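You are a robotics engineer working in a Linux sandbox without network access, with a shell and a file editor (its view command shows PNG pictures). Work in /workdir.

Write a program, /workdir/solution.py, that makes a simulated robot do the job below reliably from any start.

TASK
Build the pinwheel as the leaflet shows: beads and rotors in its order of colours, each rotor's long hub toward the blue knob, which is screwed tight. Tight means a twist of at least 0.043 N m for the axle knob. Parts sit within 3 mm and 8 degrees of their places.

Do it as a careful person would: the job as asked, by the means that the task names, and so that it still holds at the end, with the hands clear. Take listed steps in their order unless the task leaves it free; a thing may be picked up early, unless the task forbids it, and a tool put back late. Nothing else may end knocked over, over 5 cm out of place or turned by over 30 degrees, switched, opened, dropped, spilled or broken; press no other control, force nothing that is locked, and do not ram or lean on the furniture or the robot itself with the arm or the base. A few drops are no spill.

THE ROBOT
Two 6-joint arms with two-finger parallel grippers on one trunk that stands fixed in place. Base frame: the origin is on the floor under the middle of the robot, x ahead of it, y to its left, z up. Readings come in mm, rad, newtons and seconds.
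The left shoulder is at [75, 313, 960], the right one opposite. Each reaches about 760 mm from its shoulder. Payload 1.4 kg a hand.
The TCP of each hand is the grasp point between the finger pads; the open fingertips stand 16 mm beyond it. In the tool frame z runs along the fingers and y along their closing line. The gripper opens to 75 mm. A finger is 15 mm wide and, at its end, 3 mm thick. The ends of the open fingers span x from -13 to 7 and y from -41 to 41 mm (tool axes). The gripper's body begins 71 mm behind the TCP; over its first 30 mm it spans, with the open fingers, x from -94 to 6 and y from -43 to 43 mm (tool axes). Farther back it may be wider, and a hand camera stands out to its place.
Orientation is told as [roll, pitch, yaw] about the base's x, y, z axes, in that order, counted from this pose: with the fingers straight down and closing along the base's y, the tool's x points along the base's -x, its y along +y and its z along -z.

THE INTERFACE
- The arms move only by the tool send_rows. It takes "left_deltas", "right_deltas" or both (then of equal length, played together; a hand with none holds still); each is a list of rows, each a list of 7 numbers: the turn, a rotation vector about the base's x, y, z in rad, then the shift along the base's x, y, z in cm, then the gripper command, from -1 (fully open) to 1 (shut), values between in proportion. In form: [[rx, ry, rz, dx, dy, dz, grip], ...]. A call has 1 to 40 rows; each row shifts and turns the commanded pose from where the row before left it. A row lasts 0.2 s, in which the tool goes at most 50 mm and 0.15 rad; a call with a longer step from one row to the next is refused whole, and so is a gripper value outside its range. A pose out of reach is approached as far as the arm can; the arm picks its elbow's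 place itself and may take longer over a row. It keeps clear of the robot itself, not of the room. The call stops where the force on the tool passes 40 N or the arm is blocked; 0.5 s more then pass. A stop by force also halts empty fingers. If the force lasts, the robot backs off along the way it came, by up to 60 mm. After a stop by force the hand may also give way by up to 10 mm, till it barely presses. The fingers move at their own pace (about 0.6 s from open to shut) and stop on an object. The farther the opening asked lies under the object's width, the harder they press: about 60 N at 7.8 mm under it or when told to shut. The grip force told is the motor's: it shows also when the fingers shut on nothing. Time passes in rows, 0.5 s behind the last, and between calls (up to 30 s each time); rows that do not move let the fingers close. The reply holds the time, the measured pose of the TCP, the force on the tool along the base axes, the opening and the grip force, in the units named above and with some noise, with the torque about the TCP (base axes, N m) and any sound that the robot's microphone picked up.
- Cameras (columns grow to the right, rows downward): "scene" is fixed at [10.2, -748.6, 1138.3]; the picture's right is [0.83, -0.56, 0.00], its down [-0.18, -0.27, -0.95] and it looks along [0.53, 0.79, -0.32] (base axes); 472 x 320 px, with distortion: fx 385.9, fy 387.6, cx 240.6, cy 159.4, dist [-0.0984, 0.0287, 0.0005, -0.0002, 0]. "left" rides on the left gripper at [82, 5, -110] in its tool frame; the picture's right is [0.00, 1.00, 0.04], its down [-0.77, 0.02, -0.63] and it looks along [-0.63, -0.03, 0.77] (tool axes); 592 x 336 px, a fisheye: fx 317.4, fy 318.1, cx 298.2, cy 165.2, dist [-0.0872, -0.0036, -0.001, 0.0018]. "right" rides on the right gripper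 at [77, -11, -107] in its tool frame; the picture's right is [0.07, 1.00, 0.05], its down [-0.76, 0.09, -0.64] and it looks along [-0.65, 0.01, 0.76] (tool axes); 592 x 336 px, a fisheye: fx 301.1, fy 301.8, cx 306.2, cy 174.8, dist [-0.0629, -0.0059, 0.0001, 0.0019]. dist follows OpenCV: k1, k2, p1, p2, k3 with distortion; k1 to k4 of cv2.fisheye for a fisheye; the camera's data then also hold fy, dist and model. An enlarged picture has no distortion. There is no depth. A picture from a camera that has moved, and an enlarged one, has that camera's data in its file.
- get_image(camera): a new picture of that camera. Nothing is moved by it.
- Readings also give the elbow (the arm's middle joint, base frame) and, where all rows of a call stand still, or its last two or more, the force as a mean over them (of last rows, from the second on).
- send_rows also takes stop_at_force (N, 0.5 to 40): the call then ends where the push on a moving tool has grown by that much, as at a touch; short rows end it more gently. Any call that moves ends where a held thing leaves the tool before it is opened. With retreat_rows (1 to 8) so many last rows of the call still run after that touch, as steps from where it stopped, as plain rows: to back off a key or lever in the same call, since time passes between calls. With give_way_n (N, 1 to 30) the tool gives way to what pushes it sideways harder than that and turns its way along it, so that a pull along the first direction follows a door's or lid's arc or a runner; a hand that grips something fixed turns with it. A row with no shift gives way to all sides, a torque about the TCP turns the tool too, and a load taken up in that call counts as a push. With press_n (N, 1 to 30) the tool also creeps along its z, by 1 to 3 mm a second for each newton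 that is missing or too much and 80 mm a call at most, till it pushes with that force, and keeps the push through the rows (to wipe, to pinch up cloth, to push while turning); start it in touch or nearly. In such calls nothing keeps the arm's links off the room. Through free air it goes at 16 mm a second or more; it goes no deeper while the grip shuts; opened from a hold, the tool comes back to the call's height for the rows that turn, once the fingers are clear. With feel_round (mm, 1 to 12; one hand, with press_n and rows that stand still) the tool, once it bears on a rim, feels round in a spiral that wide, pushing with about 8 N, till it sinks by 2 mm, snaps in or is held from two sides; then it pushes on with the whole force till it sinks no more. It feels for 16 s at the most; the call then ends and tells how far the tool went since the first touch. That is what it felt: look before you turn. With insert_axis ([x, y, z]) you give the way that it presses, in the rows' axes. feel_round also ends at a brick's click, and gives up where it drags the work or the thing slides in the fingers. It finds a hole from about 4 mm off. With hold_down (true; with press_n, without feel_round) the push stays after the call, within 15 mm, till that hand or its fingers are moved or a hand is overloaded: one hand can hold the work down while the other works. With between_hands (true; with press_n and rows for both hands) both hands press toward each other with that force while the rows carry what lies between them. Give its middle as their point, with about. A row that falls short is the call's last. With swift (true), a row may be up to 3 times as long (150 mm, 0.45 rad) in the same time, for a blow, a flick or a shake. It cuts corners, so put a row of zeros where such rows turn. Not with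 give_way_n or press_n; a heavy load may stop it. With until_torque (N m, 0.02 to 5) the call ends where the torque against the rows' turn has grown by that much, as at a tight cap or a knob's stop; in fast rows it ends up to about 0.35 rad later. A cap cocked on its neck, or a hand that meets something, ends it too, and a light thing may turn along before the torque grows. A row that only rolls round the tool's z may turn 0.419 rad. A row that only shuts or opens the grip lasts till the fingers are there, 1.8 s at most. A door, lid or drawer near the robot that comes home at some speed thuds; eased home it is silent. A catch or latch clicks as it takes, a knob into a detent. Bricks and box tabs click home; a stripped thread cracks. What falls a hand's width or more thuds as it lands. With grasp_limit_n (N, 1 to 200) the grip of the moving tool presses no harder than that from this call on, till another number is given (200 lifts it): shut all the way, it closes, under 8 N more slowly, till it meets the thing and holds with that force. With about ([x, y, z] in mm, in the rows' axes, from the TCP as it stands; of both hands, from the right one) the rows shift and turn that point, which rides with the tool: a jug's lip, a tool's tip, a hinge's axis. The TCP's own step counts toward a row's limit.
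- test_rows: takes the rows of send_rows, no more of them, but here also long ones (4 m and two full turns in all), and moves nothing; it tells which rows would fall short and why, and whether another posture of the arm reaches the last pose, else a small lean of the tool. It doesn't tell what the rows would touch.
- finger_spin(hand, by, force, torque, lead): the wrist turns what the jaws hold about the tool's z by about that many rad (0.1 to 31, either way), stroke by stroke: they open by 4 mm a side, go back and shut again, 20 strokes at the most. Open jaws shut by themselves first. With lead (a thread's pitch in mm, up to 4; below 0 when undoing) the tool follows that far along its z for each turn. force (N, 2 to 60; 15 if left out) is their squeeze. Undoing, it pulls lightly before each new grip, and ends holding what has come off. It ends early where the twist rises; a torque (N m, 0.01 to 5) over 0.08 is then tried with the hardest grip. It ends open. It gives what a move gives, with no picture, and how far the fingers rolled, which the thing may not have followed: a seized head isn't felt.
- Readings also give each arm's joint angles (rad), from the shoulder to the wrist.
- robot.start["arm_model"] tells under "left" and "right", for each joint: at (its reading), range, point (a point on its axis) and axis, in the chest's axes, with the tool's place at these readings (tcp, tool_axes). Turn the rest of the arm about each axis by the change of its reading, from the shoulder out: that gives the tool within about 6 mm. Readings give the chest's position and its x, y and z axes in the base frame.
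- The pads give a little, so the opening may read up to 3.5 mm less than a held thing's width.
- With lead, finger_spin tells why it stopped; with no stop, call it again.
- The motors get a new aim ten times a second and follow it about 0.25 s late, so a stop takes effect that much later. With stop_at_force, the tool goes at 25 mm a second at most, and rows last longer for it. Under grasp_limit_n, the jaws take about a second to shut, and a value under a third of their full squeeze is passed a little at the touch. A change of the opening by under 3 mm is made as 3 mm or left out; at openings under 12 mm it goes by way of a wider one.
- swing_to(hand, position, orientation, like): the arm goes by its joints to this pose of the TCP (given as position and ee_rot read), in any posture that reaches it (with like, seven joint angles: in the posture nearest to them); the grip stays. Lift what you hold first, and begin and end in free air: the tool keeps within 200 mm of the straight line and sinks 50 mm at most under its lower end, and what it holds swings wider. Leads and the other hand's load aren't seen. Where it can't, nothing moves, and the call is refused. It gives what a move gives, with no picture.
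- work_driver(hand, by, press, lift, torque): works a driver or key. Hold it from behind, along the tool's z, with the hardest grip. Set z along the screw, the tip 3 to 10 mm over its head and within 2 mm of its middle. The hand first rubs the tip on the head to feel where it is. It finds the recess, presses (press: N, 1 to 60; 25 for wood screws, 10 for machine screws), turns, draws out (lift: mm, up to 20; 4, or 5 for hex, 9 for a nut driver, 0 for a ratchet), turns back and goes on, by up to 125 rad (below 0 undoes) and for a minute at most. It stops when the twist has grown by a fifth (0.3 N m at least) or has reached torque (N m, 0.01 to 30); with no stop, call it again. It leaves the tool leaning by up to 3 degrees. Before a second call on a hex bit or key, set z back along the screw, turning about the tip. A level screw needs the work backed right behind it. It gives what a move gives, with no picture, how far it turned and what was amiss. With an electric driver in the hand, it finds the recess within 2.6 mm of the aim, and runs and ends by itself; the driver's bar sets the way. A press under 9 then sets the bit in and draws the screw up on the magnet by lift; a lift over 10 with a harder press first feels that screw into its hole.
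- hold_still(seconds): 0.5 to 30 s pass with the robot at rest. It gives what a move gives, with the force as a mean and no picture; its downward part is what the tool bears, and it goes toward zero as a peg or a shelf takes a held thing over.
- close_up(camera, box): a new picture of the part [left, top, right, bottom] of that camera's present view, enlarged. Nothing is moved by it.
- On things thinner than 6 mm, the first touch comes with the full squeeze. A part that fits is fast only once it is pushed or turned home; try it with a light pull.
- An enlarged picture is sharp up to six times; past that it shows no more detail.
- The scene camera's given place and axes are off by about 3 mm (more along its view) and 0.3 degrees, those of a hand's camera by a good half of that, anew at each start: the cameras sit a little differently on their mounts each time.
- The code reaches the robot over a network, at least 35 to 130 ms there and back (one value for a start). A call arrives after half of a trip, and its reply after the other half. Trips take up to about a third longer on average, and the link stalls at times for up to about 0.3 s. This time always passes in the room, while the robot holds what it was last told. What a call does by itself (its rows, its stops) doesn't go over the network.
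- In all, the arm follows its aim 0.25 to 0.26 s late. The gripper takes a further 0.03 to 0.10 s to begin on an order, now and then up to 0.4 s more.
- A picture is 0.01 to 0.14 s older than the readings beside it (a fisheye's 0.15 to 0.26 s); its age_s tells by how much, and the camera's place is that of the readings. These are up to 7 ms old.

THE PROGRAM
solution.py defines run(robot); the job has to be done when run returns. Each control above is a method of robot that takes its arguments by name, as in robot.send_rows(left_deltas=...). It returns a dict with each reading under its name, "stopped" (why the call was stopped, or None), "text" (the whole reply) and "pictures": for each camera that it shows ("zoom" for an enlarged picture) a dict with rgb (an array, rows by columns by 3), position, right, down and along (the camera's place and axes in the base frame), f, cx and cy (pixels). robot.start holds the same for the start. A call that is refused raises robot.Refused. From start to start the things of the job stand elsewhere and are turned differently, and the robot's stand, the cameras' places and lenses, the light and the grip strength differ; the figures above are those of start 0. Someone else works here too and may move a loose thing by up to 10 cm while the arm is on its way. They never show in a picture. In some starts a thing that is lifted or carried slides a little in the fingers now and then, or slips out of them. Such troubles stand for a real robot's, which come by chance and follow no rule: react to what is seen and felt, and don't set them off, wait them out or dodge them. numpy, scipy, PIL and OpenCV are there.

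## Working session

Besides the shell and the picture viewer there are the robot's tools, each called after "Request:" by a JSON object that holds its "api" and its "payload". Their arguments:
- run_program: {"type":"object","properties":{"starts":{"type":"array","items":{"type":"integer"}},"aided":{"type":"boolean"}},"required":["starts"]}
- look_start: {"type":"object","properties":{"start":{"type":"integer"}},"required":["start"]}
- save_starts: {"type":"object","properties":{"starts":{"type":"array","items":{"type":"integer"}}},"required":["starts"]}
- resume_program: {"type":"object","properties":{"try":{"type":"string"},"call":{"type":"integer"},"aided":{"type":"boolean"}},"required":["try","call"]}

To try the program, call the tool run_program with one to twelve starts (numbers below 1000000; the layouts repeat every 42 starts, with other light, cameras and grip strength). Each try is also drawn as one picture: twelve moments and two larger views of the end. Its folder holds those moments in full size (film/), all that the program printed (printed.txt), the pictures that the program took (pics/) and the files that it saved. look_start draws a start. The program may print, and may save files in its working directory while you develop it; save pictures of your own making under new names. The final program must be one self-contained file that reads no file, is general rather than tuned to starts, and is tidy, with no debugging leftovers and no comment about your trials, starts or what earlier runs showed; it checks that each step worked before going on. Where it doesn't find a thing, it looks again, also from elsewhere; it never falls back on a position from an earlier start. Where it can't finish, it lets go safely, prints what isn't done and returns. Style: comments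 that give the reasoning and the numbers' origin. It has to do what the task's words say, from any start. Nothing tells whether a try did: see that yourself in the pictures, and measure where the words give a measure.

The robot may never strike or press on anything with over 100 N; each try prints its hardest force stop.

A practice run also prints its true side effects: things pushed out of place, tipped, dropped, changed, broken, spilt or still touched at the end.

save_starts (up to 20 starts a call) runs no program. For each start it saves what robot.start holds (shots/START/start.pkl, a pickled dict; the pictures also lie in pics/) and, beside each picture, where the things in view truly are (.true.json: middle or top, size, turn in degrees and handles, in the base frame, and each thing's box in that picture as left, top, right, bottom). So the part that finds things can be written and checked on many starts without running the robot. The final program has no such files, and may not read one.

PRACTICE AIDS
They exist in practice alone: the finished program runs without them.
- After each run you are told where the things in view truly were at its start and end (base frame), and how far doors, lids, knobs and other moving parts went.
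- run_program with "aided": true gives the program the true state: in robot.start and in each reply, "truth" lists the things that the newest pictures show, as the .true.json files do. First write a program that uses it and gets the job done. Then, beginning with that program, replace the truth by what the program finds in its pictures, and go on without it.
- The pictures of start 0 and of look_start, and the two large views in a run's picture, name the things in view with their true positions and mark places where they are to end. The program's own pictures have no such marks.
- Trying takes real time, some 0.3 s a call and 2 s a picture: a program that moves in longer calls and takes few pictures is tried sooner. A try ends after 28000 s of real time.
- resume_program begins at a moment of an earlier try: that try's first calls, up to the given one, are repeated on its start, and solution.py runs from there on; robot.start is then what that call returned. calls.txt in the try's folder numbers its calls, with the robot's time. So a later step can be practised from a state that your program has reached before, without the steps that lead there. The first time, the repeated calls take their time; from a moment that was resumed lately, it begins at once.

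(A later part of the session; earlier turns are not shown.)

```bash
cd /workdir && cat src/a_geom.py src/b_view.py src/c_fit.py
```

```text
import copy
import itertools
import time

import cv2
import numpy as np
from scipy import ndimage
from scipy.optimize import least_squares
from scipy.spatial import ConvexHull
from scipy.spatial.transform import Rotation

X, Y, Z = np.eye(3)
DEG = np.pi / 180
RANDOM = np.random.default_rng(0)


class Trouble(Exception):
    """A step didn't work; the message says which."""


# ---------------------------------------------------------------- geometry
# Lengths are in mm and angles in rad. Most functions also take stacks of their arguments,
# so that the planners can weigh thousands of poses at once.

def norm(v):
    return np.linalg.norm(v, axis=-1)


def unit(v):
    return v / (norm(v)[..., None] + 1e-12)


def dot(a, b):
    return (a * b).sum(-1)


def rot(axis, angle=1.0):
    vector = np.asarray(axis, float) * np.asarray(angle)[..., None]
    if vector.ndim == 1:
        return cv2.Rodrigues(vector)[0]
    return Rotation.from_rotvec(vector.reshape(-1, 3)).as_matrix().reshape(vector.shape + (3,))


def rotvec(matrix):
    return Rotation.from_matrix(matrix.reshape(-1, 3, 3)).as_rotvec().reshape(matrix.shape[:-1])


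def turned(matrix, v):
    return (matrix @ np.asarray(v, float)[..., None])[..., 0]


def angle_between(a, b):
    return np.arctan2(norm(np.cross(a, b)), dot(a, b))


def turn_onto(a, b):
    """The smallest turn that takes direction a into direction b."""
    return rot(unit(np.cross(a, b)), angle_between(a, b))


def heading(v):
    return np.arctan2(v[..., 1], v[..., 0])


def direction(azimuth, elevation=0.0):
    azimuth, elevation = np.broadcast_arrays(azimuth, elevation)
    return np.stack([np.cos(azimuth) * np.cos(elevation), np.sin(azimuth) * np.cos(elevation), np.sin(elevation)], -1)


def wrap(angle, period=2 * np.pi):
    return (angle + period / 2) % period - period / 2


def corners(low, high):
    return np.array(list(itertools.product(*zip(low, high))), float)


class Pose:
    """A frame: its axes (columns of R) and its origin p."""

    def __init__(self, R=np.eye(3), p=(0, 0, 0)):
        stack = np.broadcast_shapes(np.shape(R)[:-2], np.shape(p)[:-1])
        self.R = np.array(np.broadcast_to(R, stack + (3, 3)), float)
        self.p = np.array(np.broadcast_to(p, stack + (3,)), float)

    def __matmul__(self, other):
        return Pose(self.R @ other.R, turned(self.R, other.p) + self.p)

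    def __call__(self, points):
        if np.ndim(points) == 1:
            return turned(self.R, points) + self.p
        return np.asarray(points, float) @ self.R.swapaxes(-1, -2) + self.p[..., None, :]

    def __getitem__(self, i):
        return Pose(self.R[i], self.p[i])

    x = property(lambda self: self.R[..., 0])
    y = property(lambda self: self.R[..., 1])
    z = property(lambda self: self.R[..., 2])

    def inv(self):
        back = self.R.swapaxes(-1, -2)
        return Pose(back, -turned(back, self.p))

    def shifted(self, by):
        return Pose(self.R, self.p + by)

    def nudged(self, d):
        """Shifted by d[:3] and turned by d[3:6], both in its own axes."""
        d = np.asarray(d, float)
        return self @ Pose(rot(d[..., 3:6]), d[..., :3])

    def step_to(self, other):
        """Shift and turn that lead to the other frame, in the outer axes."""
        return np.concatenate([other.p - self.p, rotvec(other.R @ self.R.swapaxes(-1, -2))], -1)

    def stepped(self, d):
        return Pose(rot(d[..., 3:6]) @ self.R, self.p + d[..., :3])


# A solid is a convex body, kept as the planes that bound it.

def hull(points):
    return np.unique(ConvexHull(points).equations.round(4), axis=0)


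def drum(radius, low, high):
    """The corners of an eight-sided prism round an upright cylinder."""
    rim = direction(np.arange(8) * 45 * DEG) * radius / np.cos(22.5 * DEG)
    return np.vstack([rim + low * Z, rim + high * Z])


class Solids:
    def __init__(self, solids):
        self.planes = np.concatenate(solids).astype(np.float32)
        self.first = np.cumsum([0] + [len(s) for s in solids[:-1]])
        self.parts = [slice(i, i + len(s)) for i, s in zip(self.first, solids)]

    def heights(self, points):
        return self.planes[:, :3] @ points.reshape(-1, 3).T.astype(np.float32) + self.planes[:, 3:]

    def distance(self, points):
        """From the nearest solid; off a solid's corners it comes out a little short."""
        h = self.heights(points)
        return np.min([h[part].max(0) for part in self.parts], 0).reshape(points.shape[:-1])

    def hide(self, eye, points):
        """Whether the line of sight passes right through a solid before it gets to the point."""
        eye, points = np.broadcast_arrays(eye, points)
        a, b = self.heights(eye), self.heights(points)
        t = a / np.where(a == b, -1e-6, a - b)
        enters = np.maximum.reduceat(np.where(a > b, t, 0), self.first)
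        leaves = np.minimum.reduceat(np.where(a > b, 1, t), self.first)
        return ((enters < leaves) & (leaves > 0) & (leaves < 1)).any(0).reshape(points.shape[:-1])


# ---------------------------------------------------------------- pictures

class View:
    """A picture with its lens and the place that we believe it was taken from."""

    def __init__(self, picture):
        self.rgb = picture["rgb"]
        self.image = self.rgb.astype(np.float32)
        self.size = np.array(self.rgb.shape[1::-1])
        self.f = np.array([picture["f"], picture.get("fy", picture["f"])])
        self.centre = np.array([picture["cx"], picture["cy"]])
        self.lens, self.dist = picture.get("model"), picture.get("dist")
        axes = np.array([picture["right"], picture["down"], picture["along"]]).T
        self.told = Pose(Rotation.from_matrix(axes).as_matrix(), picture["position"])
        self.pose = self.told
        self.screens = []   # solids that are known to stand in the way

    def bend(self, c):
        """Points in the camera's axes to distorted, normalised picture coordinates."""
        k = self.dist
        if self.lens == "fisheye":
            r = np.hypot(c[..., 0], c[..., 1]) + 1e-9
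            t = np.arctan2(r, c[..., 2])
            s = np.minimum(t, 1.4) ** 2     # the polynomial means nothing beyond the lens's rim
            return c[..., :2] * (t * (1 + s * (k[0] + s * (k[1] + s * (k[2] + s * k[3])))) / r)[..., None]
        u = c[..., :2] / np.maximum(c[..., 2:], 1e-3)
        if self.lens == "radial":           # the tangential terms stay under 0.3 px
            s = np.minimum((u ** 2).sum(-1, keepdims=True), 1.0)
            u = u * (1 + s * (k[0] + s * (k[1] + s * k[4])))
        return u

    def project(self, points, pose=None):
        return self.bend((pose or self.pose).inv()(points)) * self.f + self.centre

    def rays(self, pixels):
        want = (np.asarray(pixels, float) - self.centre) / self.f
        r = np.linalg.norm(want, axis=-1, keepdims=True) + 1e-9
        t = np.linspace(0, 1.4, 400)
        t = np.interp(r, self.bend(np.c_[np.sin(t), 0 * t, np.cos(t)])[:, 0], t)
        return np.concatenate([want / r * np.sin(t), np.cos(t)], -1) @ self.pose.R.T

    def on_plane(self, pixels, point, normal=Z):
        d = self.rays(pixels)
        return self.pose.p + d * ((point - self.pose.p) @ normal / (d @ normal))[..., None]

    def amended(self, screen, shift=0.0):
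        """A copy with one more thing in the way, and its place corrected."""
        view = copy.copy(self)
        view.pose, view.screens = self.pose.shifted(shift), self.screens + (screen.solids() if screen else [])
        return view

    def hidden(self, points):
        return Solids(self.screens).hide(self.pose.p, points) if self.screens else np.zeros(points.shape[:-1], bool)

    def inside(self, pixels, margin=0):
        return ((pixels >= margin) & (pixels <= self.size - 1 - margin)).all(-1)

    def sample(self, pixels, image=None):
        image = self.image if image is None else image
        flat = pixels.reshape(-1, pixels.shape[-2], 2).astype(np.float32)
        out = cv2.remap(image, flat, None, cv2.INTER_LINEAR, borderMode=cv2.BORDER_REPLICATE)
        return out.reshape(pixels.shape[:-1] + image.shape[2:])


class Map:
    """A view laid flat onto a level plane, over all that the arms can reach."""

    def __init__(self, view, height, step, low=(150, -760), high=(950, 760)):
        x, y = np.meshgrid(np.arange(low[0], high[0], step), np.arange(low[1], high[1], step), indexing="ij")
        self.points, self.step = np.stack([x, y, np.full(x.shape, height)], -1), step
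        pixels = view.project(self.points)
        self.colour = colour_axes(view.sample(pixels))
        self.known = view.inside(pixels, 2) & (unit(self.points - view.pose.p) @ view.pose.z > 0.5)
        self.known[self.known] = ~view.hidden(self.points[self.known])

    def mean(self, values, inner, outer):
        """Round each point, the mean of the known values between two radii."""
        r = self.step * np.hypot(*np.mgrid[(slice(-int(outer / self.step), int(outer / self.step) + 1),) * 2])
        ring = ((r >= inner) & (r <= outer)).astype(np.float32)
        total, count = (cv2.filter2D(np.float32(v * self.known), -1, ring, borderType=cv2.BORDER_CONSTANT) for v in (values, 1))
        return np.where(count > 0.4 * ring.sum(), total / np.maximum(count, 1), np.nan)

    def peaks(self, score, least, apart):
        score = np.nan_to_num(score, nan=-np.inf)
        top = (score == ndimage.maximum_filter(score, int(2 * apart / self.step) | 1)) & (score > least)
        return self.points[top][np.argsort(-score[top])]


# ---------------------------------------------------------------- fitting outlines to pictures
#
# An outline is a list of edges. An edge is (pieces, seen, cue): pieces are short runs of five
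# points each, seen tells how many of each piece's two faces look at the camera (2: a crease,
# which may be too faint to find), and cue is the way that the colour is expected to change from
# the outside to the inside (ANY: any way). Edges run anticlockwise round their inside.

ALONG = np.linspace(0.1, 0.9, 5)
ANY, DARKER = np.zeros(3), np.array([-1.0, 0, 0])


def line(a, b, n, seen=True, cue=ANY):
    t = ((np.arange(n)[:, None] + ALONG) / n)[..., None]
    return np.asarray(a) * (1 - t) + np.asarray(b) * t, np.broadcast_to(seen, n), cue


def colour_axes(rgb):
    """Brightness, red over green and green over blue, as logarithms: shade and colour cast
    then only add a constant, and drop out of differences."""
    c = np.log(rgb + 12.0)
    return np.stack([c.mean(-1), c[..., 0] - c[..., 1], c[..., 1] - c[..., 2]], -1)


class Probe:
    """What one view shows across each piece of an outline, and how the pieces move in it
    when the parameters change (in units of their spread)."""

    def __init__(self, view, outline, x, spread, most):
        def pixels(at):
            edges = outline(at, view)
            return view.project(np.concatenate([e[0] for e in edges])), edges

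        u, edges = pixels(x)
        cue = np.concatenate([np.broadcast_to(e[2], (len(e[0]), 3)) for e in edges])
        run = u[:, -1] - u[:, 0]
        seen = np.concatenate([e[1] for e in edges])
        keep = (seen > 0) & view.inside(u, 3).all(1) & (np.hypot(*run.T) > 0.5)
        keep &= ~view.hidden(np.concatenate([e[0][:, 2] for e in edges]))
        u, cue, self.plain = u[keep], cue[keep], seen[keep] == 1
        self.u, self.normal = u, unit(run[keep]) @ np.array([[0.0, -1.0], [1.0, 0.0]])
        self.slope = np.zeros((len(u), len(x)))
        for i in np.flatnonzero(spread):
            moved = pixels(x + 0.01 * spread * np.eye(len(x))[i])[0][keep]
            self.slope[:, i] = ((moved - u)[:, 2] * self.normal).sum(1) / 0.01
        self.reach = most
        self.strength = np.zeros((len(u), 2 * most + 1))
        self.sharp = self.strength
        if not len(u):
            return
        across = np.arange(-most, most + 1)[:, None]
        rgb = view.sample(u[:, :, None] + across * self.normal[:, None, None]).mean(1)
        change = ndimage.gaussian_filter1d(colour_axes(rgb), 1.0, axis=1, order=1) * [1, 1.5, 1.5]
        size = np.linalg.norm(change, axis=2)
        agree = np.einsum("nwc,nc->nw", change, cue) / (size * np.linalg.norm(cue, axis=1)[:, None] + 1e-9)
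        size = size * np.where(cue.any(1)[:, None], np.clip(4 * agree, 0, 1), 1)
        # Saturating, so that one glaring edge of something else can't outvote many faint true ones.
        self.strength = size / (size + 0.04)
        self.sharp = np.linalg.norm(ndimage.gaussian_filter1d(rgb, 1.0, axis=1, order=1), axis=2)

    def nearest(self, width):
        """For each piece: how far off the best edge near it is (pixels), and its strength."""
        s, n = self.sharp, np.arange(len(self.u))
        offset = np.arange(1 - self.reach, self.reach)
        peak = (s[:, 1:-1] >= s[:, :-2]) & (s[:, 1:-1] > s[:, 2:])
        merit = peak * self.strength[:, 1:-1] * np.exp(-0.5 * (offset / width) ** 2)
        k = merit.argmax(1)
        a, b, c = s[n, k], s[n, k + 1], s[n, k + 2]
        fine = np.clip(0.5 * (c - a) / np.maximum(2 * b - a - c, 1e-6), -0.5, 0.5)
        return offset[k] + fine, (peak * self.strength[:, 1:-1])[n, k]


def search(probes, offset):
    """The change of parameters that lays most pieces on edges: random trials, narrowed round
    the best ones while the edges' blur is taken back."""
    strength = np.concatenate([p.strength for p in probes])
    slope = np.concatenate([p.slope for p in probes])
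    reach, rows = probes[0].reach, np.arange(len(slope))
    random = np.random.default_rng(0)
    # Directions of the parameters, ranked by how many pixels they move the outline.
    _, gain, ways = np.linalg.svd(np.vstack([slope / np.sqrt(len(slope)), 1e-6 * np.eye(slope.shape[1])]),
                                  full_matrices=False)
    best = np.zeros((1, slope.shape[1]))
    blur = max(gain[0] / 4, 1.0)
    step = np.ones(len(gain))
    for blur in np.r_[np.geomspace(blur, 1.0, 6), 1.0]:
        shape = -np.abs(np.arange(-int(2 * blur), int(2 * blur) + 1)) / (4 * blur)
        soft = ndimage.grey_dilation(strength, structure=shape[None], mode="constant")
        trials = best[random.integers(len(best), size=2500)] + (random.normal(size=(2500, len(gain))) * step) @ ways
        trials = np.vstack([best, trials])
        at = np.clip(np.rint(trials @ slope.T).astype(int) + reach, 0, 2 * reach)
        score = soft[rows, at].mean(1) - 0.004 * ((trials + offset) ** 2).sum(1)
        best = trials[np.argsort(-score)[:40]]
        step = np.minimum(0.5, 0.6 * blur / gain)
    return best[0]


class Fit:
    """Fits outline(x, view) to the views, from x = 0 with the given spread per parameter.
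    Gives x, its remaining spread, and the share of the plain pieces that lie on an edge."""

    def __init__(self, outline, spread, views, start=None):
        spread = np.asarray(spread, float)
        d = np.zeros(len(spread)) if start is None else start / np.where(spread > 0, spread, 1)

        def probe(most):
            return [Probe(v, outline, d * spread, spread, most) for v in views]

        self.x, self.spread, self.share, self.shares, self.score = d * spread, spread, 0.0, [0.0] * len(views), 0.0
        self.probes = probe(2)
        slope = np.concatenate([p.slope for p in self.probes])
        self.count = len(slope)
        if self.count < 6:
            return
        if start is None:
            most = int(np.clip(3 * np.linalg.norm(slope, axis=1).max(), 8, 200))
            for _ in range(2):
                d = d + search(probe(most), d)
        for width in (2.5, 1.5, 1.2):
            self.probes = probe(8)
            slope = np.concatenate([p.slope for p in self.probes])
            off, strength = (np.concatenate(a) for a in zip(*[p.nearest(width) for p in self.probes]))
            step = np.zeros(len(d))
            for scale in (2 * width, width, 0.6 * width, 0.5 * width):
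                weight = 8 * strength / (1 + ((off - slope @ step) / scale) ** 2) ** 2
                normal = slope.T @ (slope * weight[:, None]) + np.eye(len(d))
                step = np.linalg.solve(normal, slope.T @ (weight * off) - d)
            d = d + step
        on_edge = (np.abs(off - slope @ step) < 1.2) & (strength > 0.2)
        self.x, self.spread = d * spread, spread * np.sqrt(np.diag(np.linalg.inv(normal)))
        self.on_edge = np.split(on_edge, np.cumsum([len(p.u) for p in self.probes])[:-1])
        self.shares = [hit[p.plain].sum() / max(p.plain.sum(), 6) for hit, p in zip(self.on_edge, self.probes)]
        plain = np.concatenate([p.plain for p in self.probes])
        self.share, self.score = on_edge[plain].sum() / max(plain.sum(), 6), (on_edge * strength).sum() / max(len(on_edge), 1)
```

```bash
cd /workdir && cat src/d_things.py
```

```text
# ---------------------------------------------------------------- the things
# Sizes are measured from close-ups, for a kit of scale 1; the kit's real scale comes out of the
# calibration. Each part's origin is the middle of the face that goes on first, with z
# pointing into the part, so every part is fitted by a move along its own -z.

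# How a colour differs from its likely surroundings, in the terms of colour_axes.
CUES = {"green": (0, -1, 0.2), "orange": (0, 1, 0.5), "white": (1, -0.6, -0.6), "yellow": (0, 0, 1),
        "blue": (0, -0.3, -1), "brown": (-1, 1, 0), None: (0, 0, 0)}


# How far the tool may lean in a grip at the table: one way the fingers' heels come down to it,
# the other way the camera.
LEANS = np.array([-32, -26, -20, -14, -7, 0, 10, 20, 28, 35, 41, 46]) * DEG


def lathe(pose, profile, eye, cue=ANY, n=20):
    """The edges of a convex turned body. profile lists (radius, height) from the rim of the
    bore in the bottom round to that in the top; a radius of 0 means no bore."""
    e = pose.inv()(eye)
    r, z = np.transpose(profile)
    out, up = unit(np.c_[np.diff(z), -np.diff(r)]).T
    turn = (np.arange(n)[:, None] + ALONG) * 2 * np.pi / n
    spokes = direction(turn)
    facing = out[:, None] * (spokes[:, 2] @ e - r[:-1, None]) + (up * (e[2] - z[:-1]))[:, None] > 0
    edges = []
    for i in np.flatnonzero(r):
        ring = pose(spokes * r[i] + z[i] * Z)
        if i in (0, len(r) - 1):
            edges.append((ring, facing[-1], DARKER) if i else (ring, facing[0], -DARKER))
        else:
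            edges.append((ring, 1 * facing[i] + facing[i - 1], np.outer(1.0 * facing[i] - facing[i - 1], cue)))
    for i in np.flatnonzero(np.diff(z) > 2):
        graze = (r[i] - up[i] * (e[2] - z[i]) / out[i]) / (np.hypot(e[0], e[1]) + 1e-9)
        for side in (1, -1):
            spoke = direction(heading(e) + side * np.arccos(np.clip(graze, -1, 1)))
            edges.append(line(pose(spoke * r[i] + z[i] * Z), pose(spoke * r[i + 1] + z[i + 1] * Z),
                              int(2.2 * np.sqrt(z[i + 1] - z[i])), abs(graze) < 1, side * np.array(cue)))
    return edges


def cuboid(pose, half, height, rounding, eye, cue=ANY, across=5, up=5):
    """The edges of an upright square prism, half as wide as given."""
    h, low, high = half - rounding, rounding, height - rounding
    edges = []
    for k in range(4):
        side = pose @ Pose(rot(Z, k * np.pi / 2))
        e = side.inv()(eye)
        for a, b, n, next_face in (((h, h, high), (h, -h, high), across, Z), ((h, -h, low), (h, h, low), across, -Z),
                                   ((h, h, low), (h, h, high), up, Y)):
            facing, beyond = (e - a) @ X > 0, (e - a) @ next_face > 0
            way = 1.0 * facing - beyond
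            out = rounding * unit(way * np.cross(np.subtract(b, a), e - a) if way else X + next_face)
            edges.append(line(side(a + out), side(b + out), n, 1 * facing + beyond, way * np.array(cue)))
    return edges


class Thing:
    scale = 1.0     # of the whole kit
    sides = 36      # as good as round
    squeeze = 30    # N
    colour = None
    swell = 0.0     # by what share blur and shine may change its width in a picture
    # How far it may be off its believed pose, in its own axes: where it lies, and in the fingers.
    lying_spread, held_spread = (2.5, 2.5, 0.7, 0.005, 0.005, 0), (3, 3, 3, 0.03, 0.03, 0)

    def __init__(self, pose, colour=None):
        self.pose = pose
        self.colour = colour or self.colour
        self.cue = np.array(CUES[self.colour], float)

    def __str__(self):
        return f"{self.colour or 'wooden'} {type(self).__name__.lower()}"

    width = property(lambda self: 2 * self.radius * self.scale)

    def spins(self):
        """The turns about its z after which it fits its place as before."""
        return Pose(rot(Z, np.arange(self.sides) * 2 * np.pi / self.sides))

    def alike(self, pose):
        """The poses that mean the same as this one where it lies."""
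        return pose @ self.spins()

    def resting(self):
        """Its pose when it lies ready on the origin."""
        return Pose()

    def points(self, pose=None):
        return (pose or self.pose)(np.vstack(self.bodies()) * self.scale)

    def focus(self):
        """What a close-up of it has to take in."""
        return self.pose(self.bodies()[0] * self.scale)

    def solids(self, pose=None):
        return [hull((pose or self.pose)(body * self.scale)) for body in self.bodies()]

    def fit(self, views, spread, wobble=0.0):
        """The fit of its outline, from its believed pose. Each view may be off sideways by wobble.
        The new pose, and how far the outline lies off it in each view, are kept in the fit."""
        def shift(x, view):
            return view.pose.R[:, :2] @ x[7 + 2 * views.index(view):][:2]

        def outline(x, view):
            return self.edges(self.pose.nudged(x).shifted(shift(x, view)) @ Pose(np.diag(1 + x[6] * (X + Y))), view.pose.p)

        fit = Fit(outline, [*spread, self.swell] + [wobble] * 2 * len(views), views)
        fit.pose, fit.shifts = self.pose.nudged(fit.x), [shift(fit.x, view) for view in views]
        return fit

    def grips(self):
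        """Poses of the tool in its frame, and what speaks against each. The fingers come from its
        top, leaning about their closing line, and end grip_height over its bottom."""
        x = 5 * np.sin(LEANS)
        height = self.grip_height + (6 - abs(x)) * abs(np.sin(LEANS))
        grips = Pose(rot(Y, np.pi - LEANS), np.outer(height, Z)) @ Pose(p=-np.outer(x, X) - 16 * Z)
        return grips, LEANS ** 2


class Turned(Thing):
    swell = 0.012

    def __init_subclass__(cls):
        cls.radius, cls.height = np.max(cls.profile, 0)

    def edges(self, pose, eye):
        return lathe(pose, np.array(self.profile) * self.scale, eye, self.cue)

    def bodies(self):
        return [drum(self.radius, 0, self.height)]


class Bead(Turned):
    profile = (8.78, 0), (12.55, 0), (16.4, 6.15), (16.4, 22.8), (12.55, 28.95), (8.78, 28.95)
    grip_height = 7.0


class Spacer(Turned):
    colour = "yellow"
    profile = (3.28, 0), (6.9, 0), (7.7, 0.8), (7.7, 8.05), (6.9, 8.85), (3.28, 8.85)
    grip_height = 1.2


class Knob(Turned):
    colour = "blue"
    profile = (2.5, 0), (11.9, 0), (12.57, 1.1), (12.57, 12.3), (11.9, 13.4), (0, 13.4)
    grip_height = 2.5


class Rotor(Turned):
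    profile = (3.28, 0), (8.9, 0), (9.65, 0.75), (9.65, 24.4), (8.9, 25.15), (3.28, 25.15)
    grip_height = 13.5  # just over the blades' roots
    span = 67.0     # radius over the blades; the largest until it is measured

    def edges(self, pose, eye):
        """The near end of the hub. Blades of the same colour lie behind it and hide the rest."""
        k = self.scale
        if dot(eye - pose.p, pose.z) > 0:
            pose = pose @ Pose(rot(X, np.pi), self.height * k * Z)
        return lathe(pose, np.array(self.profile) * k, eye)[:3]

    def bodies(self):
        return [drum(self.radius, 0, self.height), drum(self.span, 0, 13)]


class Stick(Thing):
    sides, squeeze = 4, 60
    radius, height, swell = 5.75, 183.25, 0.02
    lying_spread, held_spread = (2, 2, 2.5, 0.015, 0.02, 0.01), (3, 3, 3, 0.03, 0.03, 0.02)
    standing_spread, sights = (1, 1, 0.7, 0.012, 0.012, 0.015), (-0.1, 0.6)

    def alike(self, pose):
        """With its x side up, and either end as its bottom."""
        pose = (pose @ self.spins())[(pose @ self.spins()).x[:, 2].argmax()]
        return pose @ Pose(rot(X, [0, np.pi]), [0 * Z, self.height * self.scale * Z])

    def resting(self):
        return Pose(rot(Y, -np.pi / 2), np.array([self.height / 2, 0, self.radius]) * self.scale)

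    def mouth(self, pose=None):
        return (pose or self.pose) @ Pose(p=self.height * self.scale * Z)

    def edges(self, pose, eye):
        return cuboid(pose, self.radius * self.scale, self.height * self.scale, 0.7, eye, across=3, up=30)

    def bodies(self):
        return [corners((-self.radius, -self.radius, 0), (self.radius, self.radius, self.height))]

    def grips(self):
        """Across its x side, with the camera toward either end; the fingers stop short of its far side."""
        lean, end, height = (a.ravel() for a in np.meshgrid(LEANS, (0, np.pi), (55, 85, 115, 150)))
        across = Pose(rot(Y, np.pi / 2) @ rot(Z, end), np.outer(height, Z) + np.outer(6 * abs(np.sin(lean)) - 5.3, X))
        return across @ Pose(rot(Y, np.pi - lean)) @ Pose(p=-16 * Z), lean ** 2 + abs(height - 85) / 100


class Block(Thing):
    """The axle block; its axle runs along x."""
    sides, squeeze, colour = 1, 60, "brown"
    radius, height = 12.57, 28.95
    axle_height, axle_end, grip_height = 18.6, 115.0, 7.0
    lying_spread, held_spread = (2.5, 2.5, 0.7, 0.005, 0.015, 0.02), (3, 3, 3, 0.03, 0.03, 0.02)
    standing_spread, sights = (2.5, 2, 0.7, 0.01, 0.015, 0.015), (-0.75, -0.35)
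    shaft = (0, -102.5), (2.85, -102.5), (2.85, -9.5), (2.25, -8.5), (0, -8.5)
    thread = (0, -8.5), (2.25, -8.5), (2.25, -1.2), (1.3, 0), (0, 0)

    def focus(self):
        return self.points()

    def mouth(self, pose=None):
        return (pose or self.pose) @ Pose(rot(Y, np.pi / 2), np.array([self.axle_end, 0, self.axle_height]) * self.scale)

    def edges(self, pose, eye):
        k, tip = self.scale, self.mouth(pose)
        return (cuboid(pose, self.radius * k, self.height * k, 0.3, eye, self.cue)
                + lathe(tip, np.array(self.shaft) * k, eye, n=6)[-2:] + lathe(tip, np.array(self.thread) * k, eye, n=10)[2:])

    def bodies(self):
        return [corners((-self.radius, -self.radius, 0), (self.radius, self.radius, self.height)),
                corners((0, -2.9, self.axle_height - 2.9), (self.axle_end, 2.9, self.axle_height + 2.9))]

    def grips(self):
        """By the two sides that run along the axle."""
        grips, costs = super().grips()
        twice = np.tile(np.arange(len(costs)), 2)
        return Pose(rot(Z, np.repeat([0, np.pi], len(costs)))) @ grips[twice], costs[twice]


class Foot(Thing):
    """Its origin is the mouth of its hole."""
    sides, colour = 4, "brown"
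    radius, height, wood, hole = 53.0, 30.85, 24.7, 6.55
    standing_spread, sights = (2, 2, 0.3, 0.002, 0.002, 0.02), (0.25, 0.8)

    def mouth(self, pose=None):
        return pose or self.pose

    def edges(self, pose, eye):
        w, h, a = np.array([self.radius, self.wood, self.hole]) * self.scale
        edges = []
        for k in range(4):
            side = pose @ Pose(rot(Z, k * np.pi / 2))
            e = side.inv()(eye)
            edges += [line(side([w, -w, 0]), side([w, w, 0]), 12, True, ANY if e[0] > w else (-0.3, 1, 0)),
                      line(side([w, w, -h]), side([w, w, 0]), 3, e[0] > w or e[1] > w),
                      line(side([w, -w, -h]), side([w, w, -h]), 4, e[0] > w + 30, (0, 1, 0)),
                      line(side([a, -a, 0]), side([a, a, 0]), 2, e[0] > 0, DARKER)]
        return edges

    def bodies(self):
        return [corners((-self.radius, -self.radius, -self.height), (self.radius, self.radius, 0))]


class Tray(Thing):
    """Its origin is on the table. It isn't part of the kit, and has its own size."""
    scale, floor, wall = 1.0, 5.0, 7.0

    def __init__(self, pose, radius, height):
        super().__init__(pose)
        self.radius, self.height = radius, height

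    def holds(self, points):
        return np.abs(self.pose.inv()(points)[..., :2]).max(-1) < self.radius

    def bodies(self):
        rim = corners((self.radius - self.wall, -self.radius, 0), (self.radius, self.radius, self.height))
        return [rim @ rot(Z, k * np.pi / 2) for k in range(4)]
```

```bash
cd /workdir && cat src/e_arm.py
```

```text
# ---------------------------------------------------------------- an arm
# Link lengths and joint ranges are those of robot.start["arm_model"]. The joints here are the
# turn of the base, three pitches, and the wrist's swing and roll, counted alike for both arms.

LOW = np.array([-2.5, -1.535, 0.3, -1.535, -1.535, -2.059])
HIGH = np.array([2.5, 2.059, 3.054, 1.535, 1.535, 2.059])
SHOULDER, UPPER_ARM, FOREARM, KNUCKLE = (20, 0, 40.9), (0, 0, 264), (245, 0, 60), (74, 0, 0)
TOOL = Pose(rot(Y, np.pi / 2), (166.2, 0, -44.1))   # in the frame of the roll joint

# Measured with the cameras, per joint: how far a link bends under its load (rad per N m), the
# play of the gears, and how far friction keeps the motor behind its aim (rad).
SAG = np.array([0, 0.55, 1.1, 4.5, 14, 0]) / 1000
PLAY = np.array([2.6, 1, 0, 0.7, 1.3, 1]) / 1000
LAG = np.array([1, 5, 2, 14, 10, 11]) / 1000
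STIFFNESS = np.array([400, 350, 500, 10.5, 10.5, 10.5])     # N m per rad between aim and motor, from the force readings

# The finger on the +y side, from its pad outwards, as measured with the other hand's camera.
FINGER = np.array([(6.5, 0, 16), (-6, 0, 16), (6.5, 3, 16), (-6, 3, 16), (6.5, 22, -49), (6.5, 0, -66), (6.5, 22, -66),
                   (-75, 0, -52), (-75, 22, -52), (-92, 0, -66), (-92, 22, -66)])


def links(q):
    """Frames of the upper arm, forearm, knuckle and tool, from the arm's base."""
    q = np.asarray(q, float)
    upper = Pose(rot(Z, q[..., 0])) @ Pose(rot(Y, q[..., 1]), SHOULDER)
    fore = upper @ Pose(rot(Y, q[..., 2] - np.pi / 2), UPPER_ARM)
    knuckle = fore @ Pose(rot(Y, q[..., 3]), FOREARM)
    return upper, fore, knuckle, knuckle @ Pose(rot(Z, q[..., 4]) @ rot(X, q[..., 5]), KNUCKLE) @ TOOL


def joints_for(tool):
    """The inverse of links, with the elbow up; out of reach, the elbow comes out straight."""
    wrist = tool @ TOOL.inv()
    yaw = heading(wrist.p)
    wrist = Pose(rot(Z, -yaw)) @ wrist
    pitch = np.arctan2(-wrist.x[..., 2], wrist.x[..., 0])
    r = wrist.p[..., 0] - SHOULDER[0] - KNUCKLE[0] * np.cos(pitch)
    z = wrist.p[..., 2] - SHOULDER[2] + KNUCKLE[0] * np.sin(pitch)
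    a, b = norm(UPPER_ARM), norm(FOREARM)
    bend = np.arccos(np.clip((r * r + z * z - a * a - b * b) / (2 * a * b), -1, 1))
    shoulder = np.arctan2(r, z) - np.arctan2(b * np.sin(bend), a + b * np.cos(bend))
    elbow = bend + np.arctan2(FOREARM[2], FOREARM[0])
    return np.stack([yaw, shoulder, elbow, wrap(pitch - shoulder - elbow + np.pi / 2),
                     np.arcsin(np.clip(wrist.x[..., 1], -1, 1)), np.arctan2(-wrist.z[..., 1], wrist.y[..., 1])], -1)


def sag(q):
    """How far the arm's own weight bends each joint; masses (kg) are estimates for such an arm."""
    upper, fore, knuckle, tool = links(q)
    wrist = knuckle(KNUCKLE)
    masses = (1.47, (upper.p + fore.p) / 2), (0.98, (fore.p + knuckle.p) / 2), (0.87, knuckle((64, 0, 0))), \
        (0.6, tool((-44, 0, -85)))
    axes = (upper.p, upper.y), (fore.p, upper.y), (knuckle.p, upper.y), (wrist, knuckle.z)
    load = np.zeros(np.shape(q))
    for j, (point, axis) in enumerate(axes):
        load[..., j + 1] = sum(dot(np.cross(at - point, -9.81e-3 * mass * Z), axis) for mass, at in masses[j:])
    return SAG * load


def rod(a, b, radius, n):
    return np.c_[np.linspace(a, b, n), np.linspace(*np.broadcast_to(radius, 2), n)]


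class Arm:
    """One arm. Poses and joints are true ones, as far as the calibration knows them, unless
    they are called read or aimed: those are in the robot's own, uncorrected terms."""

    def __init__(self, robot, side):
        start, model = robot.start, robot.start["arm_model"][side]
        chest = Pose(np.transpose(start["chest axes"]), start["chest position"])
        self.robot, self.side = robot, side
        self.stand = Pose(p=chest(model["point"][0]))
        self.lens = View(start["pictures"][side])
        tool = chest @ Pose(rot(rotvec(np.transpose(model["tool_axes"]))), model["tcp"])
        self.told_mount = tool.inv() @ self.lens.told
        self.read = self.aim = joints_for(self.stand.inv() @ tool)
        self.slack = np.zeros(6)    # on which side of its play each gear lies, -1 to 1
        self.bias = np.zeros(6)     # what the motors lack on top of LAG
        self.load = np.zeros(6)     # the joints' torques in a push, N m
        self.opening = self.width = start[side + "_gripper_width"]
        self.held = self.grasp = None   # the thing in the fingers, and its pose in the tool's frame
        self.set_errors(np.zeros(17))

    def set_errors(self, errors):
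        self.base = self.stand.nudged(errors[:6])
        self.mount = self.told_mount.nudged(errors[6:12])
        self.offset = np.r_[0, errors[12:]]

    def true(self, read, slack):
        return read + self.offset + sag(read) - PLAY * slack

    def tool(self, q):
        return self.base @ links(q)[3]

    def joints(self, tool):
        return joints_for(self.base.inv() @ tool)

    def leeway(self, q):
        """How far the joint nearest to an end of its range is from it."""
        return np.minimum(q - self.offset - LOW, HIGH - q + self.offset).min(-1)

    q = property(lambda self: self.true(self.read, self.slack) - SAG * self.load)
    pose = property(lambda self: self.tool(self.q))

    # ------------------------------------------------------------ its body

    def balls(self, q, width, load=None):
        """Balls (x, y, z, radius) that cover the arm; load is points that ride with the tool."""
        upper, fore, knuckle, tool = (self.base @ link for link in links(q))
        finger = np.vstack([rod((4.5, 1.7, 14), (-5, 1.7, 14), 2, 4), rod((3.5, 2.7, 7), (-10, 2.7, 7), 3, 4),
                            rod((2, 4.5, -3), (-17, 4.5, -3), 5, 3), rod((0, 7, -18), (-29, 7, -18), 8, 3),
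                            rod((-2, 11, -36), (-44, 11, -36), 12, 3), rod((-4, 14, -60), (-82, 14, -60), 15, 5)])
        finger[:, 1] += width / 2
        plate = np.c_[corners((-76, -36, -80), (-12, 36, -80))[::2], np.full(4, 22)]
        plate = np.vstack([plate, rod((-80, 0, -80), (-8, 0, -80), 17, 2)])
        hand = np.vstack([finger, finger * [1, -1, 1, 1], plate, rod((-44, 0, -102), (-44, 0, -170), (42, 36), 3),
                          rod((0, 0, -118), self.mount.p - 8 * self.mount.z, (12, 20), 5)]
                         + ([] if load is None else [np.c_[load, np.zeros(len(load))]]))
        parts = ((tool, hand), (knuckle, np.array([(0, 0, 0, 48), (40, 0, 45, 38), (74, 0, 60, 42)])),
                 (fore, np.vstack([(0, 0, 0, 55), rod((50, 0, 58), (200, 0, 60), 40, 4)])),
                 (upper, rod((0, 0, 150), (0, 0, 210), 45, 2)))
        return np.concatenate([frame(b[:, :3]) for frame, b in parts], -2), np.concatenate([b[:, 3] for _, b in parts])

    def screens(self, tool):
        """The fingers and the hand, as solids that block a view."""
        finger = FINGER + Y * self.width / 2
        bodies = finger, finger * [1, -1, 1], corners((-94, -45, -85), (6, 45, -66)), drum(30, -190, -85) - 44 * X
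        return [hull(tool(body)) for body in bodies]

    # ------------------------------------------------------------ moving

    def take(self, reply):
        tool = Pose(Rotation.from_euler("xyz", reply[self.side + "_ee_rot"]).as_matrix() @ rot(Y, np.pi),
                    reply[self.side + "_position"])
        read = joints_for(self.stand.inv() @ tool)
        self.slack = np.clip(self.slack + (read - self.read) / 0.004, -1, 1)
        self.read, self.width = read, reply[self.side + "_gripper_width"]
        self.force = np.array(reply[self.side + "_wrist_force"])
        if self.held:
            self.held.pose = self.pose @ self.grasp

    def send(self, aims, **options):
        """One row for each set of aimed joints. Tells why the robot stopped, if it did."""
        poses = links(np.vstack([self.aim, np.clip(aims, LOW, HIGH)]))[3]
        steps = poses[:-1].step_to(poses[1:])
        rows = np.c_[steps[:, 3:], steps[:, :3] / 10, np.full(len(steps), np.clip(1 - self.opening / 37.5, -1, 1))]
        for i in range(0, len(rows), 40):
            reply = self.robot.send_rows(**{self.side + "_deltas": rows[i:i + 40].tolist()}, **options)
            self.take(reply)
            if reply["stopped"]:
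                self.aim = self.read    # after a stop the robot aims at where it is
                return reply["stopped"]
        self.aim = np.clip(aims[-1], LOW, HIGH)

    def follow(self, path, pace=1.0, free=True, **options):
        """Along a path of joints, eased in and out, at that share of the top speed. Each motor is
        aimed ahead by its friction; free moves tell how well that worked."""
        path = np.vstack([self.q, path])
        path = np.vstack([np.linspace(a, b, 12, endpoint=False) for a, b in zip(path, path[1:])] + [path[-1]])
        tool = links(path)[3]
        steps = tool[:-1].step_to(tool[1:])
        rows = np.max([norm(steps[:, :3]) / 36, norm(steps[:, 3:]) / 0.1, np.abs(np.diff(path, axis=0)).max(1) / 0.1], 0)
        time = np.r_[0, np.cumsum(rows + 1e-9)] / pace
        speed = np.r_[0.3, 0.7, np.ones(int(time[-1]) - 1), 0.7, 0.3] if time[-1] > 2 else np.ones(int(time[-1]) + 1)
        at = np.r_[0, np.cumsum(speed)] / speed.sum() * time[-1]
        path = np.transpose([np.interp(at, time, joint) for joint in path.T])
        wanted = path - self.offset - sag(path - self.offset)
        aims, way, slack = [], np.zeros(6), self.slack
        for before, after in zip(wanted, wanted[1:]):
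            way = np.clip(way + (after - before) / 0.002, -1, 1)
            slack = np.clip(slack + (after - before) / (0.004 - PLAY), -1, 1)
            aims.append(after + PLAY * slack + LAG * way + self.bias)
        self.load = np.zeros(6)
        stopped = self.send(self.eased(aims), **options)
        if free and not stopped:
            self.bias += 0.3 * np.clip(wanted[-1] + PLAY * slack - self.read, -0.02, 0.02)
        return stopped

    def eased(self, aims):
        """After a hard push the aim lies far from the arm; this leads back to it in short rows."""
        n = int(np.abs(aims[0] - self.aim).sum() / 0.08)
        return np.vstack([np.linspace(self.aim, aims[0], n + 2)[1:-1], aims])

    def slide(self, tool, pace=0.3, free=True, **options):
        """In a straight line to this pose."""
        pose = self.pose
        return self.follow(self.joints(pose.stepped(np.outer(np.arange(1, 7) / 6, pose.step_to(tool)))), pace, free, **options)

    def nudge(self, point, to, pace=0.2, free=True, **options):
        """Takes a point of the tool's frame to a place by the three big joints alone: the wrist's
        joints stick and slip, so they are best left standing in fine work."""
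        q = self.q
        for _ in range(3):
            moved = self.tool(q + 1e-4 * np.eye(4, 6, -1))(point)
            q[:3] += 1e-4 * np.linalg.solve((moved[1:] - moved[0]).T, to - moved[0])
        return self.follow(q, pace, free, **options)

    def settle(self, tool, point=(0, 0, 0), within=1.0, turn=1.2 * DEG):
        for _ in range(6):
            if norm(self.pose.step_to(tool)[3:]) > turn:
                self.slide(tool)
                turn *= 1.3
            elif norm(self.pose(point) - tool(point)) > within:
                self.nudge(point, tool(point))
            else:
                break

    def lean(self, tool, point, force):
        """Aims each motor beyond this pose by what it takes to put that force on the point. Just
        aiming deeper would fold the soft wrist instead."""
        q = self.joints(tool)
        moved = self.tool(q + 1e-4 * np.eye(7, 6, -1))(point)
        self.load = (moved[1:] - moved[0]) / 1e-4 @ force / 1000
        bend = self.load / STIFFNESS
        aim = q - (self.q - self.read) + bend + LAG * np.tanh(bend / LAG) + self.bias
        return self.send(np.linspace(self.aim, aim, int(np.abs(aim - self.aim).sum() / 0.04) + 3)[1:])

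    def grip(self, opening, **options):
        self.opening = opening
        self.send([self.aim], **options)

    # ------------------------------------------------------------ its camera

    def picture(self, around=None, margin=6):
        """The whole view, or a close-up that takes in the given points."""
        time.sleep(0.4)     # pictures are up to 0.26 s old, and must show the arm at rest
        if around is None:
            view = View(self.robot.get_image(camera=self.side)["pictures"][self.side])
        else:
            u = self.lens.project(around, self.pose @ self.mount)
            # Close-ups are square, and six times is as sharp as they get.
            half = np.clip(np.ptp(u, axis=0).max() / 2 + margin, self.lens.size[0] / 12, self.lens.size[1] / 2)
            middle = np.clip((u.min(0) + u.max(0)) / 2, half, self.lens.size - half)
            box = np.rint(np.r_[middle - half, middle + half]).astype(int).tolist()
            view = View(self.robot.close_up(camera=self.side, box=box)["pictures"]["zoom"])
        view.arm, view.slack = self, self.slack
        view.read = joints_for(self.stand.inv() @ view.told @ self.told_mount.inv())
        self.place(view)
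        return view

    def place(self, view):
        tool = self.tool(self.true(view.read, view.slack))
        view.pose, view.screens = tool @ self.mount, self.screens(tool)
```

```bash
cd /workdir && cat src/f_room.py src/g_calibrate.py
```

```text
# ---------------------------------------------------------------- keeping clear

REST = np.array([0, 0, 1.5, 1.3, 0, 0])     # hand high over the table's edge, straight before the shoulder


class NoWay(Trouble):
    pass


class Room:
    """The two arms and all that is known to stand round them."""

    def __init__(self, robot):
        self.left, self.right = self.arms = Arm(robot, "left"), Arm(robot, "right")
        self.unknown = []   # space in which things may be that we don't know of
        self.table = 0.0    # its height
        self.things = []

    def other(self, arm):
        return self.left if arm is self.right else self.right

    def frame(self):
        """The robot's own beam, mast and shoulders, as the cameras show them."""
        middle = (self.left.stand.p + self.right.stand.p) / 2
        return ([hull(middle + corners((-160, -450, -900), (102, 450, -62))), hull(middle + corners((-190, -60, -70), (-72, 60, 800)))]
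                + [hull(arm.base(drum(55, -65, 80))) for arm in self.arms])

    def all(self, kind):
        return [thing for thing in self.things if isinstance(thing, kind)]

    def floor(self, points):
        """The height of the table or tray under the points."""
        return self.table + Tray.floor * np.any([tray.holds(points) for tray in self.all(Tray)], 0)

    def solids(self, without=()):
        # The table is put a little low, so that fingertips right over it still count as clear.
        table = hull(corners((150, -2000, -50), (2000, 2000, self.table - 7)))
        return self.frame() + [table] + [s for t in self.things if t not in without for s in t.solids()]

    def gauge(self, arm, without=(), width=None):
        """A function that tells how clear the arm is at given joints. With a width, it is for
        close work with the fingers that far apart; without, it is for travel as things are now,
        and also minds the load, the other arm and the space kept free for the unknown."""
        travel, other = width is None, self.other(arm)
        solids = Solids(self.solids((arm.held, *without)) + (self.unknown if travel else []))
        theirs, their_radii = other.balls(other.q, other.width)
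        load = outline_points(arm.held, arm.grasp) if travel and arm.held else None

        def clearance(q):
            balls, radii = arm.balls(q, arm.width if travel else width, load)
            gap = solids.distance(balls)
            if travel:
                apart = dot(balls, balls)[..., None] + dot(theirs, theirs) - 2 * balls @ theirs.T
                gap = np.minimum(gap, (np.sqrt(np.abs(apart)) - their_radii).min(-1))
            return (gap - radii).min(-1)
        return clearance

    def route(self, arm, goal, margin):
        """Joints to pass on the way to the goal: straight, or by one or two postures drawn at
        random. Near ends that lie in tight places the margin is let down to what those have."""
        clearance, start = self.gauge(arm), arm.q
        ends = np.array([start, goal])
        at_ends, end_places = clearance(ends), arm.tool(ends).p

        def clear(a, b):
            a, b = np.broadcast_arrays(a, b)
            left = np.arange(len(a))
            for shares in ([0.5], [0.1, 0.25, 0.75, 0.9], np.linspace(0.01, 0.99, int(norm(b - a).max() / 0.04) + 2)):
                if len(left):
                    q = (a[left, None] + np.reshape(shares, (-1, 1)) * (b - a)[left, None]).reshape(-1, 6)
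                    need = (np.minimum(0.7 * at_ends, at_ends - 2) + 0.1 * norm(arm.tool(q).p[:, None] - end_places)).min(1)
                    left = left[(clearance(q) > np.minimum(need, 0.8 * margin)).reshape(len(left), -1).all(1)]
                    left = left if len(shares) == 1 else left[:30]
            return left

        if len(clear([start], [goal])):
            return [goal]
        for wide in (0.2, 0.4, 0.7, 0.3, 0.7):
            vias = start + np.clip(RANDOM.uniform(-0.3, 1.3, (400, 1)), 0, 1) * (goal - start)
            vias += wide * RANDOM.normal([0, -0.6, -0.4, 0, 0, 0], [0.6, 0.7, 0.7, 1, 0.7, 0.7], vias.shape)
            vias = vias[(clearance(vias) > margin) & (arm.leeway(vias) > 0.05)]
            vias = vias[np.argsort(norm(vias - start) + norm(vias - goal))]
            if not len(vias):
                continue
            out, back = vias[clear(start, vias)], vias[clear(vias, goal)]
            pairs = sorted(itertools.product(out, back), key=lambda two: norm(np.diff([start, *two, goal], axis=0)).sum())
            good = clear(*np.swapaxes(pairs, 0, 1)) if pairs else []
            if len(good):
                return [*pairs[good[0]], goal]
        raise NoWay(f"no clear way for the {arm.side} arm")

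    def go(self, arm, goal, margin=20):
        if np.abs(goal - arm.q).max() < 0.03:
            return
        stopped = arm.follow(self.route(arm, goal, margin), 0.8 if arm.held else 1.0)
        if stopped:
            raise Trouble(f"the {arm.side} arm was stopped: {stopped}")

    def go_to_first(self, arm, goals, margin=20):
        """To the first of a few goals that there is a way to; tells which, or None."""
        for i, goal in enumerate(goals[:4]):
            try:
                self.go(arm, goal, margin)
                return i
            except NoWay:
                continue

    def viewpoints(self, arm, points, ways, distances, without=()):
        """Joints at which the arm's camera sees all the points from those ways and distances,
        with the indices of the ways that they belong to."""
        n, middle = len(ways), (points.min(0) + points.max(0)) / 2
        # The fingers fill the lower half of the picture, so the points go into the upper one.
        spot = unit(np.c_[RANDOM.uniform(-0.45, 0.45, n), RANDOM.uniform(-0.4, 0.05, n), np.ones(n)])
        camera = Pose(rot(ways, RANDOM.uniform(-np.pi, np.pi, n)) @ turn_onto(spot, -ways), middle + ways * distances[:, None])
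        q = arm.joints(camera @ arm.mount.inv())
        i = np.flatnonzero((arm.leeway(q) > 0.06) & (q[:, 2] > 55 * DEG))
        seen = camera[i].inv()(points)
        good = arm.lens.inside(arm.lens.project(seen, Pose()), 12).all(1)
        good &= ~Solids(arm.screens(arm.mount.inv())).hide(np.zeros(3), seen).any(1)
        i = i[good]
        other = self.other(arm)
        i = i[~Solids(self.solids(without) + other.screens(other.pose)).hide(camera.p[i, None], points).any(1)]
        return q[i], i

    def look_from(self, arm, points, way, cone, distance, without=(), margin=20):
        """Takes the camera to where it sees the points from about this way and distance. It strays
        by up to three times the cone's angle, and goes farther off, where it has to."""
        n = 8000
        stray, farther = 3 * RANDOM.uniform(size=n) ** 1.5, RANDOM.uniform(size=n) ** 2
        ways = turned(rot(unit(np.cross(way, RANDOM.normal(size=(n, 3)))), cone * stray), unit(way))
        q, i = self.viewpoints(arm, points, ways, distance * (1 + 1.5 * farther), without)
        q = q[np.argsort(0.6 * norm(q - arm.q) + stray[i] ** 2 + 3 * farther[i])[:600]]
        if not len(q) or self.go_to_first(arm, q[self.gauge(arm)(q) > margin], margin) is None:
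            raise NoWay(f"no place from which the {arm.side} camera has a view")

    def picture(self, arm, around=None, without=(), margin=6):
        view, other = arm.picture(around, margin), self.other(arm)
        view.screens += other.screens(other.pose) + [s for t in self.things if t not in without for s in t.solids()]
        return view


def outline_points(thing, pose):
    """A thing's corners, and points between them on its long sides."""
    points = thing.points(Pose())
    middle = points.mean(0)
    shares = np.linspace(1, 0, int(norm(points - middle).max() / 25) + 1, endpoint=False)
    return pose(np.vstack([middle + share * (points - middle) for share in shares]))


# ---------------------------------------------------------------- calibration
# The hands are read some degrees and up to 30 mm off, and the fits leave half a millimetre.
# So both cameras first look at the foot from many postures. That gives each arm's errors, the
# foot's place and the kit's scale, all in one frame in which the table is level.

class Calibration:
    # What is expected beforehand. Per arm: shift and turn of its base, the same of its camera's
    # mount, zero errors of five joints. Then the foot's place, its turn and the kit's scale.
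    ARM = [10, 8, 3, 0.015, 0.015, 0.02, 1.5, 1.5, 2, 0.004, 0.004, 0.004, 0.03, 0.03, 0.05, 0.05, 0.05]
    PRIOR = np.array(ARM + ARM + [50, 50, 30, 0.2, 0.03])

    def __init__(self, room, foot):
        self.room, self.foot, self.first = room, foot, foot.pose
        self.x, self.doubt = np.zeros(len(self.PRIOR)), np.eye(len(self.PRIOR))
        self.sights = []    # each a view and the foot's pose in its camera's frame, at scale 1

    def adopt(self, x):
        x = x * self.PRIOR
        self.room.left.set_errors(x[:17])
        self.room.right.set_errors(x[17:34])
        self.foot.pose = self.first.stepped(np.r_[x[34:37], 0, 0, x[37]])
        Thing.scale = 1 + x[38]
        self.room.table = self.foot.pose.p[2] - Foot.height * Thing.scale

    def expected(self, views):
        arm = views[0].arm
        camera = arm.tool(arm.true(np.array([v.read for v in views]), np.array([v.slack for v in views]))) @ arm.mount
        seen = camera.inv() @ self.foot.pose
        return Pose(seen.R, seen.p / Thing.scale)

    def misfit(self, x):
        self.adopt(x)
        misses = []
        for arm in self.room.arms:
            mine = [s for s in self.sights if s[0].arm is arm]
            if mine:
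                seen = Pose([s[1].R for s in mine], [s[1].p for s in mine])
                misses.append(self.expected([s[0] for s in mine]).step_to(seen) / [0.5, 0.5, 0.6, 0.003, 0.003, 0.002])
        return np.vstack(misses)

    def add(self, view, pose):
        seen = view.pose.inv() @ squared_with(pose, self.foot.pose)
        self.sights.append((view, Pose(seen.R, seen.p / Thing.scale)))
        result = least_squares(lambda x: np.r_[self.misfit(x).ravel(), x], self.x, loss="soft_l1", f_scale=2, max_nfev=12)
        self.x, self.doubt = result.x, np.linalg.inv(result.jac.T @ result.jac)
        self.adopt(self.x)

    def sight(self, arm):
        """Looks for the foot as widely as the doubt that is left calls for."""
        guesses = []
        for x in [*RANDOM.multivariate_normal(self.x, self.doubt, 20), self.x]:
            self.adopt(x)
            guesses.append((arm.pose @ arm.mount).inv() @ self.foot.pose)
        spread = np.std([Pose().step_to(guesses[-1].inv() @ g) for g in guesses], 0) + [1, 1, 1, 0.005, 0.005, 0.005]
        view = self.room.picture(arm, self.foot.points(), [self.foot], 8 + 2.5 * spread[:3].max())
        guess = self.foot.pose
        if spread[:3].max() > 6:
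            guess = Pose(guess.R, [*foot_places(view, guess.p[2]), guess.p][0])
        fit = fit_foot(view, [guess], np.minimum(spread, [6, 6, 12, 0.06, 0.06, 0.06]))
        if fit:
            self.add(view, fit.pose)

    def tour(self, arm, count, stride, margin):
        """Sights from postures as unlike those so far as the room allows."""
        n = 5000
        ways = direction(RANDOM.uniform(-np.pi, np.pi, n), np.arcsin(RANDOM.uniform(0.45, 1, n)))
        q, _ = self.room.viewpoints(arm, self.foot.points(), ways, RANDOM.uniform(200, 400, n), [self.foot])
        q = q[norm(q - arm.q) < max(stride, np.percentile(norm(q - arm.q), 3))]
        q = q[self.room.gauge(arm)(q) > margin]
        visited = [arm.true(view.read, view.slack) for view, _ in self.sights if view.arm is arm]
        stops = []
        for _ in range(min(count, len(q))):
            stops.append(q[norm(q[:, None] - np.array(visited + stops)).min(1).argmax()])
        while stops:
            if self.room.go_to_first(arm, [stops.pop(int(norm(stops - arm.q).argmin()))], margin) is not None:
                self.sight(arm)


def squared_with(pose, other):
    """The pose of a square thing, turned by whole quarters to agree best with the other."""
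    return max((pose @ Pose(rot(Z, k * np.pi / 2)) for k in range(4)), key=lambda p: p.x @ other.x)


def foot_places(view, height):
    """Patches of the foot's size that are redder and darker, but not yellower, than what is round them."""
    flat = Map(view, height - Foot.wood / 2, 4)
    brown = flat.colour @ (-0.2, 1, -0.5)
    return flat.peaks(flat.mean(brown, 0, 50) - flat.mean(brown, 75, 100), 0.08, 70) + Foot.wood / 2 * Z


def fit_foot(view, guesses, spread):
    fit = max((Foot(guess).fit([view], spread) for guess in guesses), key=lambda f: f.score)
    fit = Foot(fit.pose).fit([view], [2, 2, 4, 0.02, 0.02, 0.02])
    # A true fit lays over 80 % of the outline on edges, a false one under 60 %.
    return fit if fit.share > 0.72 and fit.count > 40 else None


def find_foot(room, arm):
    """A view and the foot's pose in it. Nothing is known of the table yet, so the arm stays high."""
    inward = -np.sign(arm.stand.p[1])
    for yaw, pitch in ((35, 1.5), (25, 1.3), (50, 1.5), (10, 1.5), (45, 1.2), (65, 1.3), (-10, 1.3)):
        room.go(arm, np.array([inward * yaw * DEG, 0.1, 1.4, pitch, 0, 0]))
        # Any likely height will do to lay out the picture; the fit finds the distance from the size.
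        for place in foot_places(room.picture(arm), arm.stand.p[2] - 150)[:3]:
            view = room.picture(arm, place + drum(95, -30, 0))
            fit = fit_foot(view, [Pose(rot(Z, turn * DEG), place) for turn in range(0, 90, 15)], [8, 8, 20, 0.07, 0.07, 0.1])
            if fit:
                return view, fit.pose
    raise Trouble("the foot wasn't found")


def calibrate(room):
    first = [find_foot(room, arm) for arm in room.arms]
    seen = first[0][1]
    foot = Foot(Pose(rot(Z, heading(seen.x)), seen.p))
    room.things.append(foot)
    calibration = Calibration(room, foot)
    for view, pose in first:
        calibration.add(view, pose)
    # Until they are surveyed: low things anywhere on the table, and the leaflet behind the foot.
    behind = [(x, y, z) for y in (-600, 600) for x, z in ((10, 0), (120, 250), (900, 0), (900, 250))]
    room.unknown = [hull(corners((150, -2000, 0), (2000, 2000, room.table + 50))), hull(foot.pose.p + behind)]
    room.go(room.right, REST)
    for arm in room.arms:
        calibration.tour(arm, 3, 1.3, 45)
        calibration.tour(arm, 9, 9.0, 30)
        room.go(arm, REST)
        if sum(view.arm is arm for view, _ in calibration.sights) < 8:
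            raise Trouble(f"the {arm.side} camera doesn't see the foot well enough to calibrate its arm")
    return calibration
```

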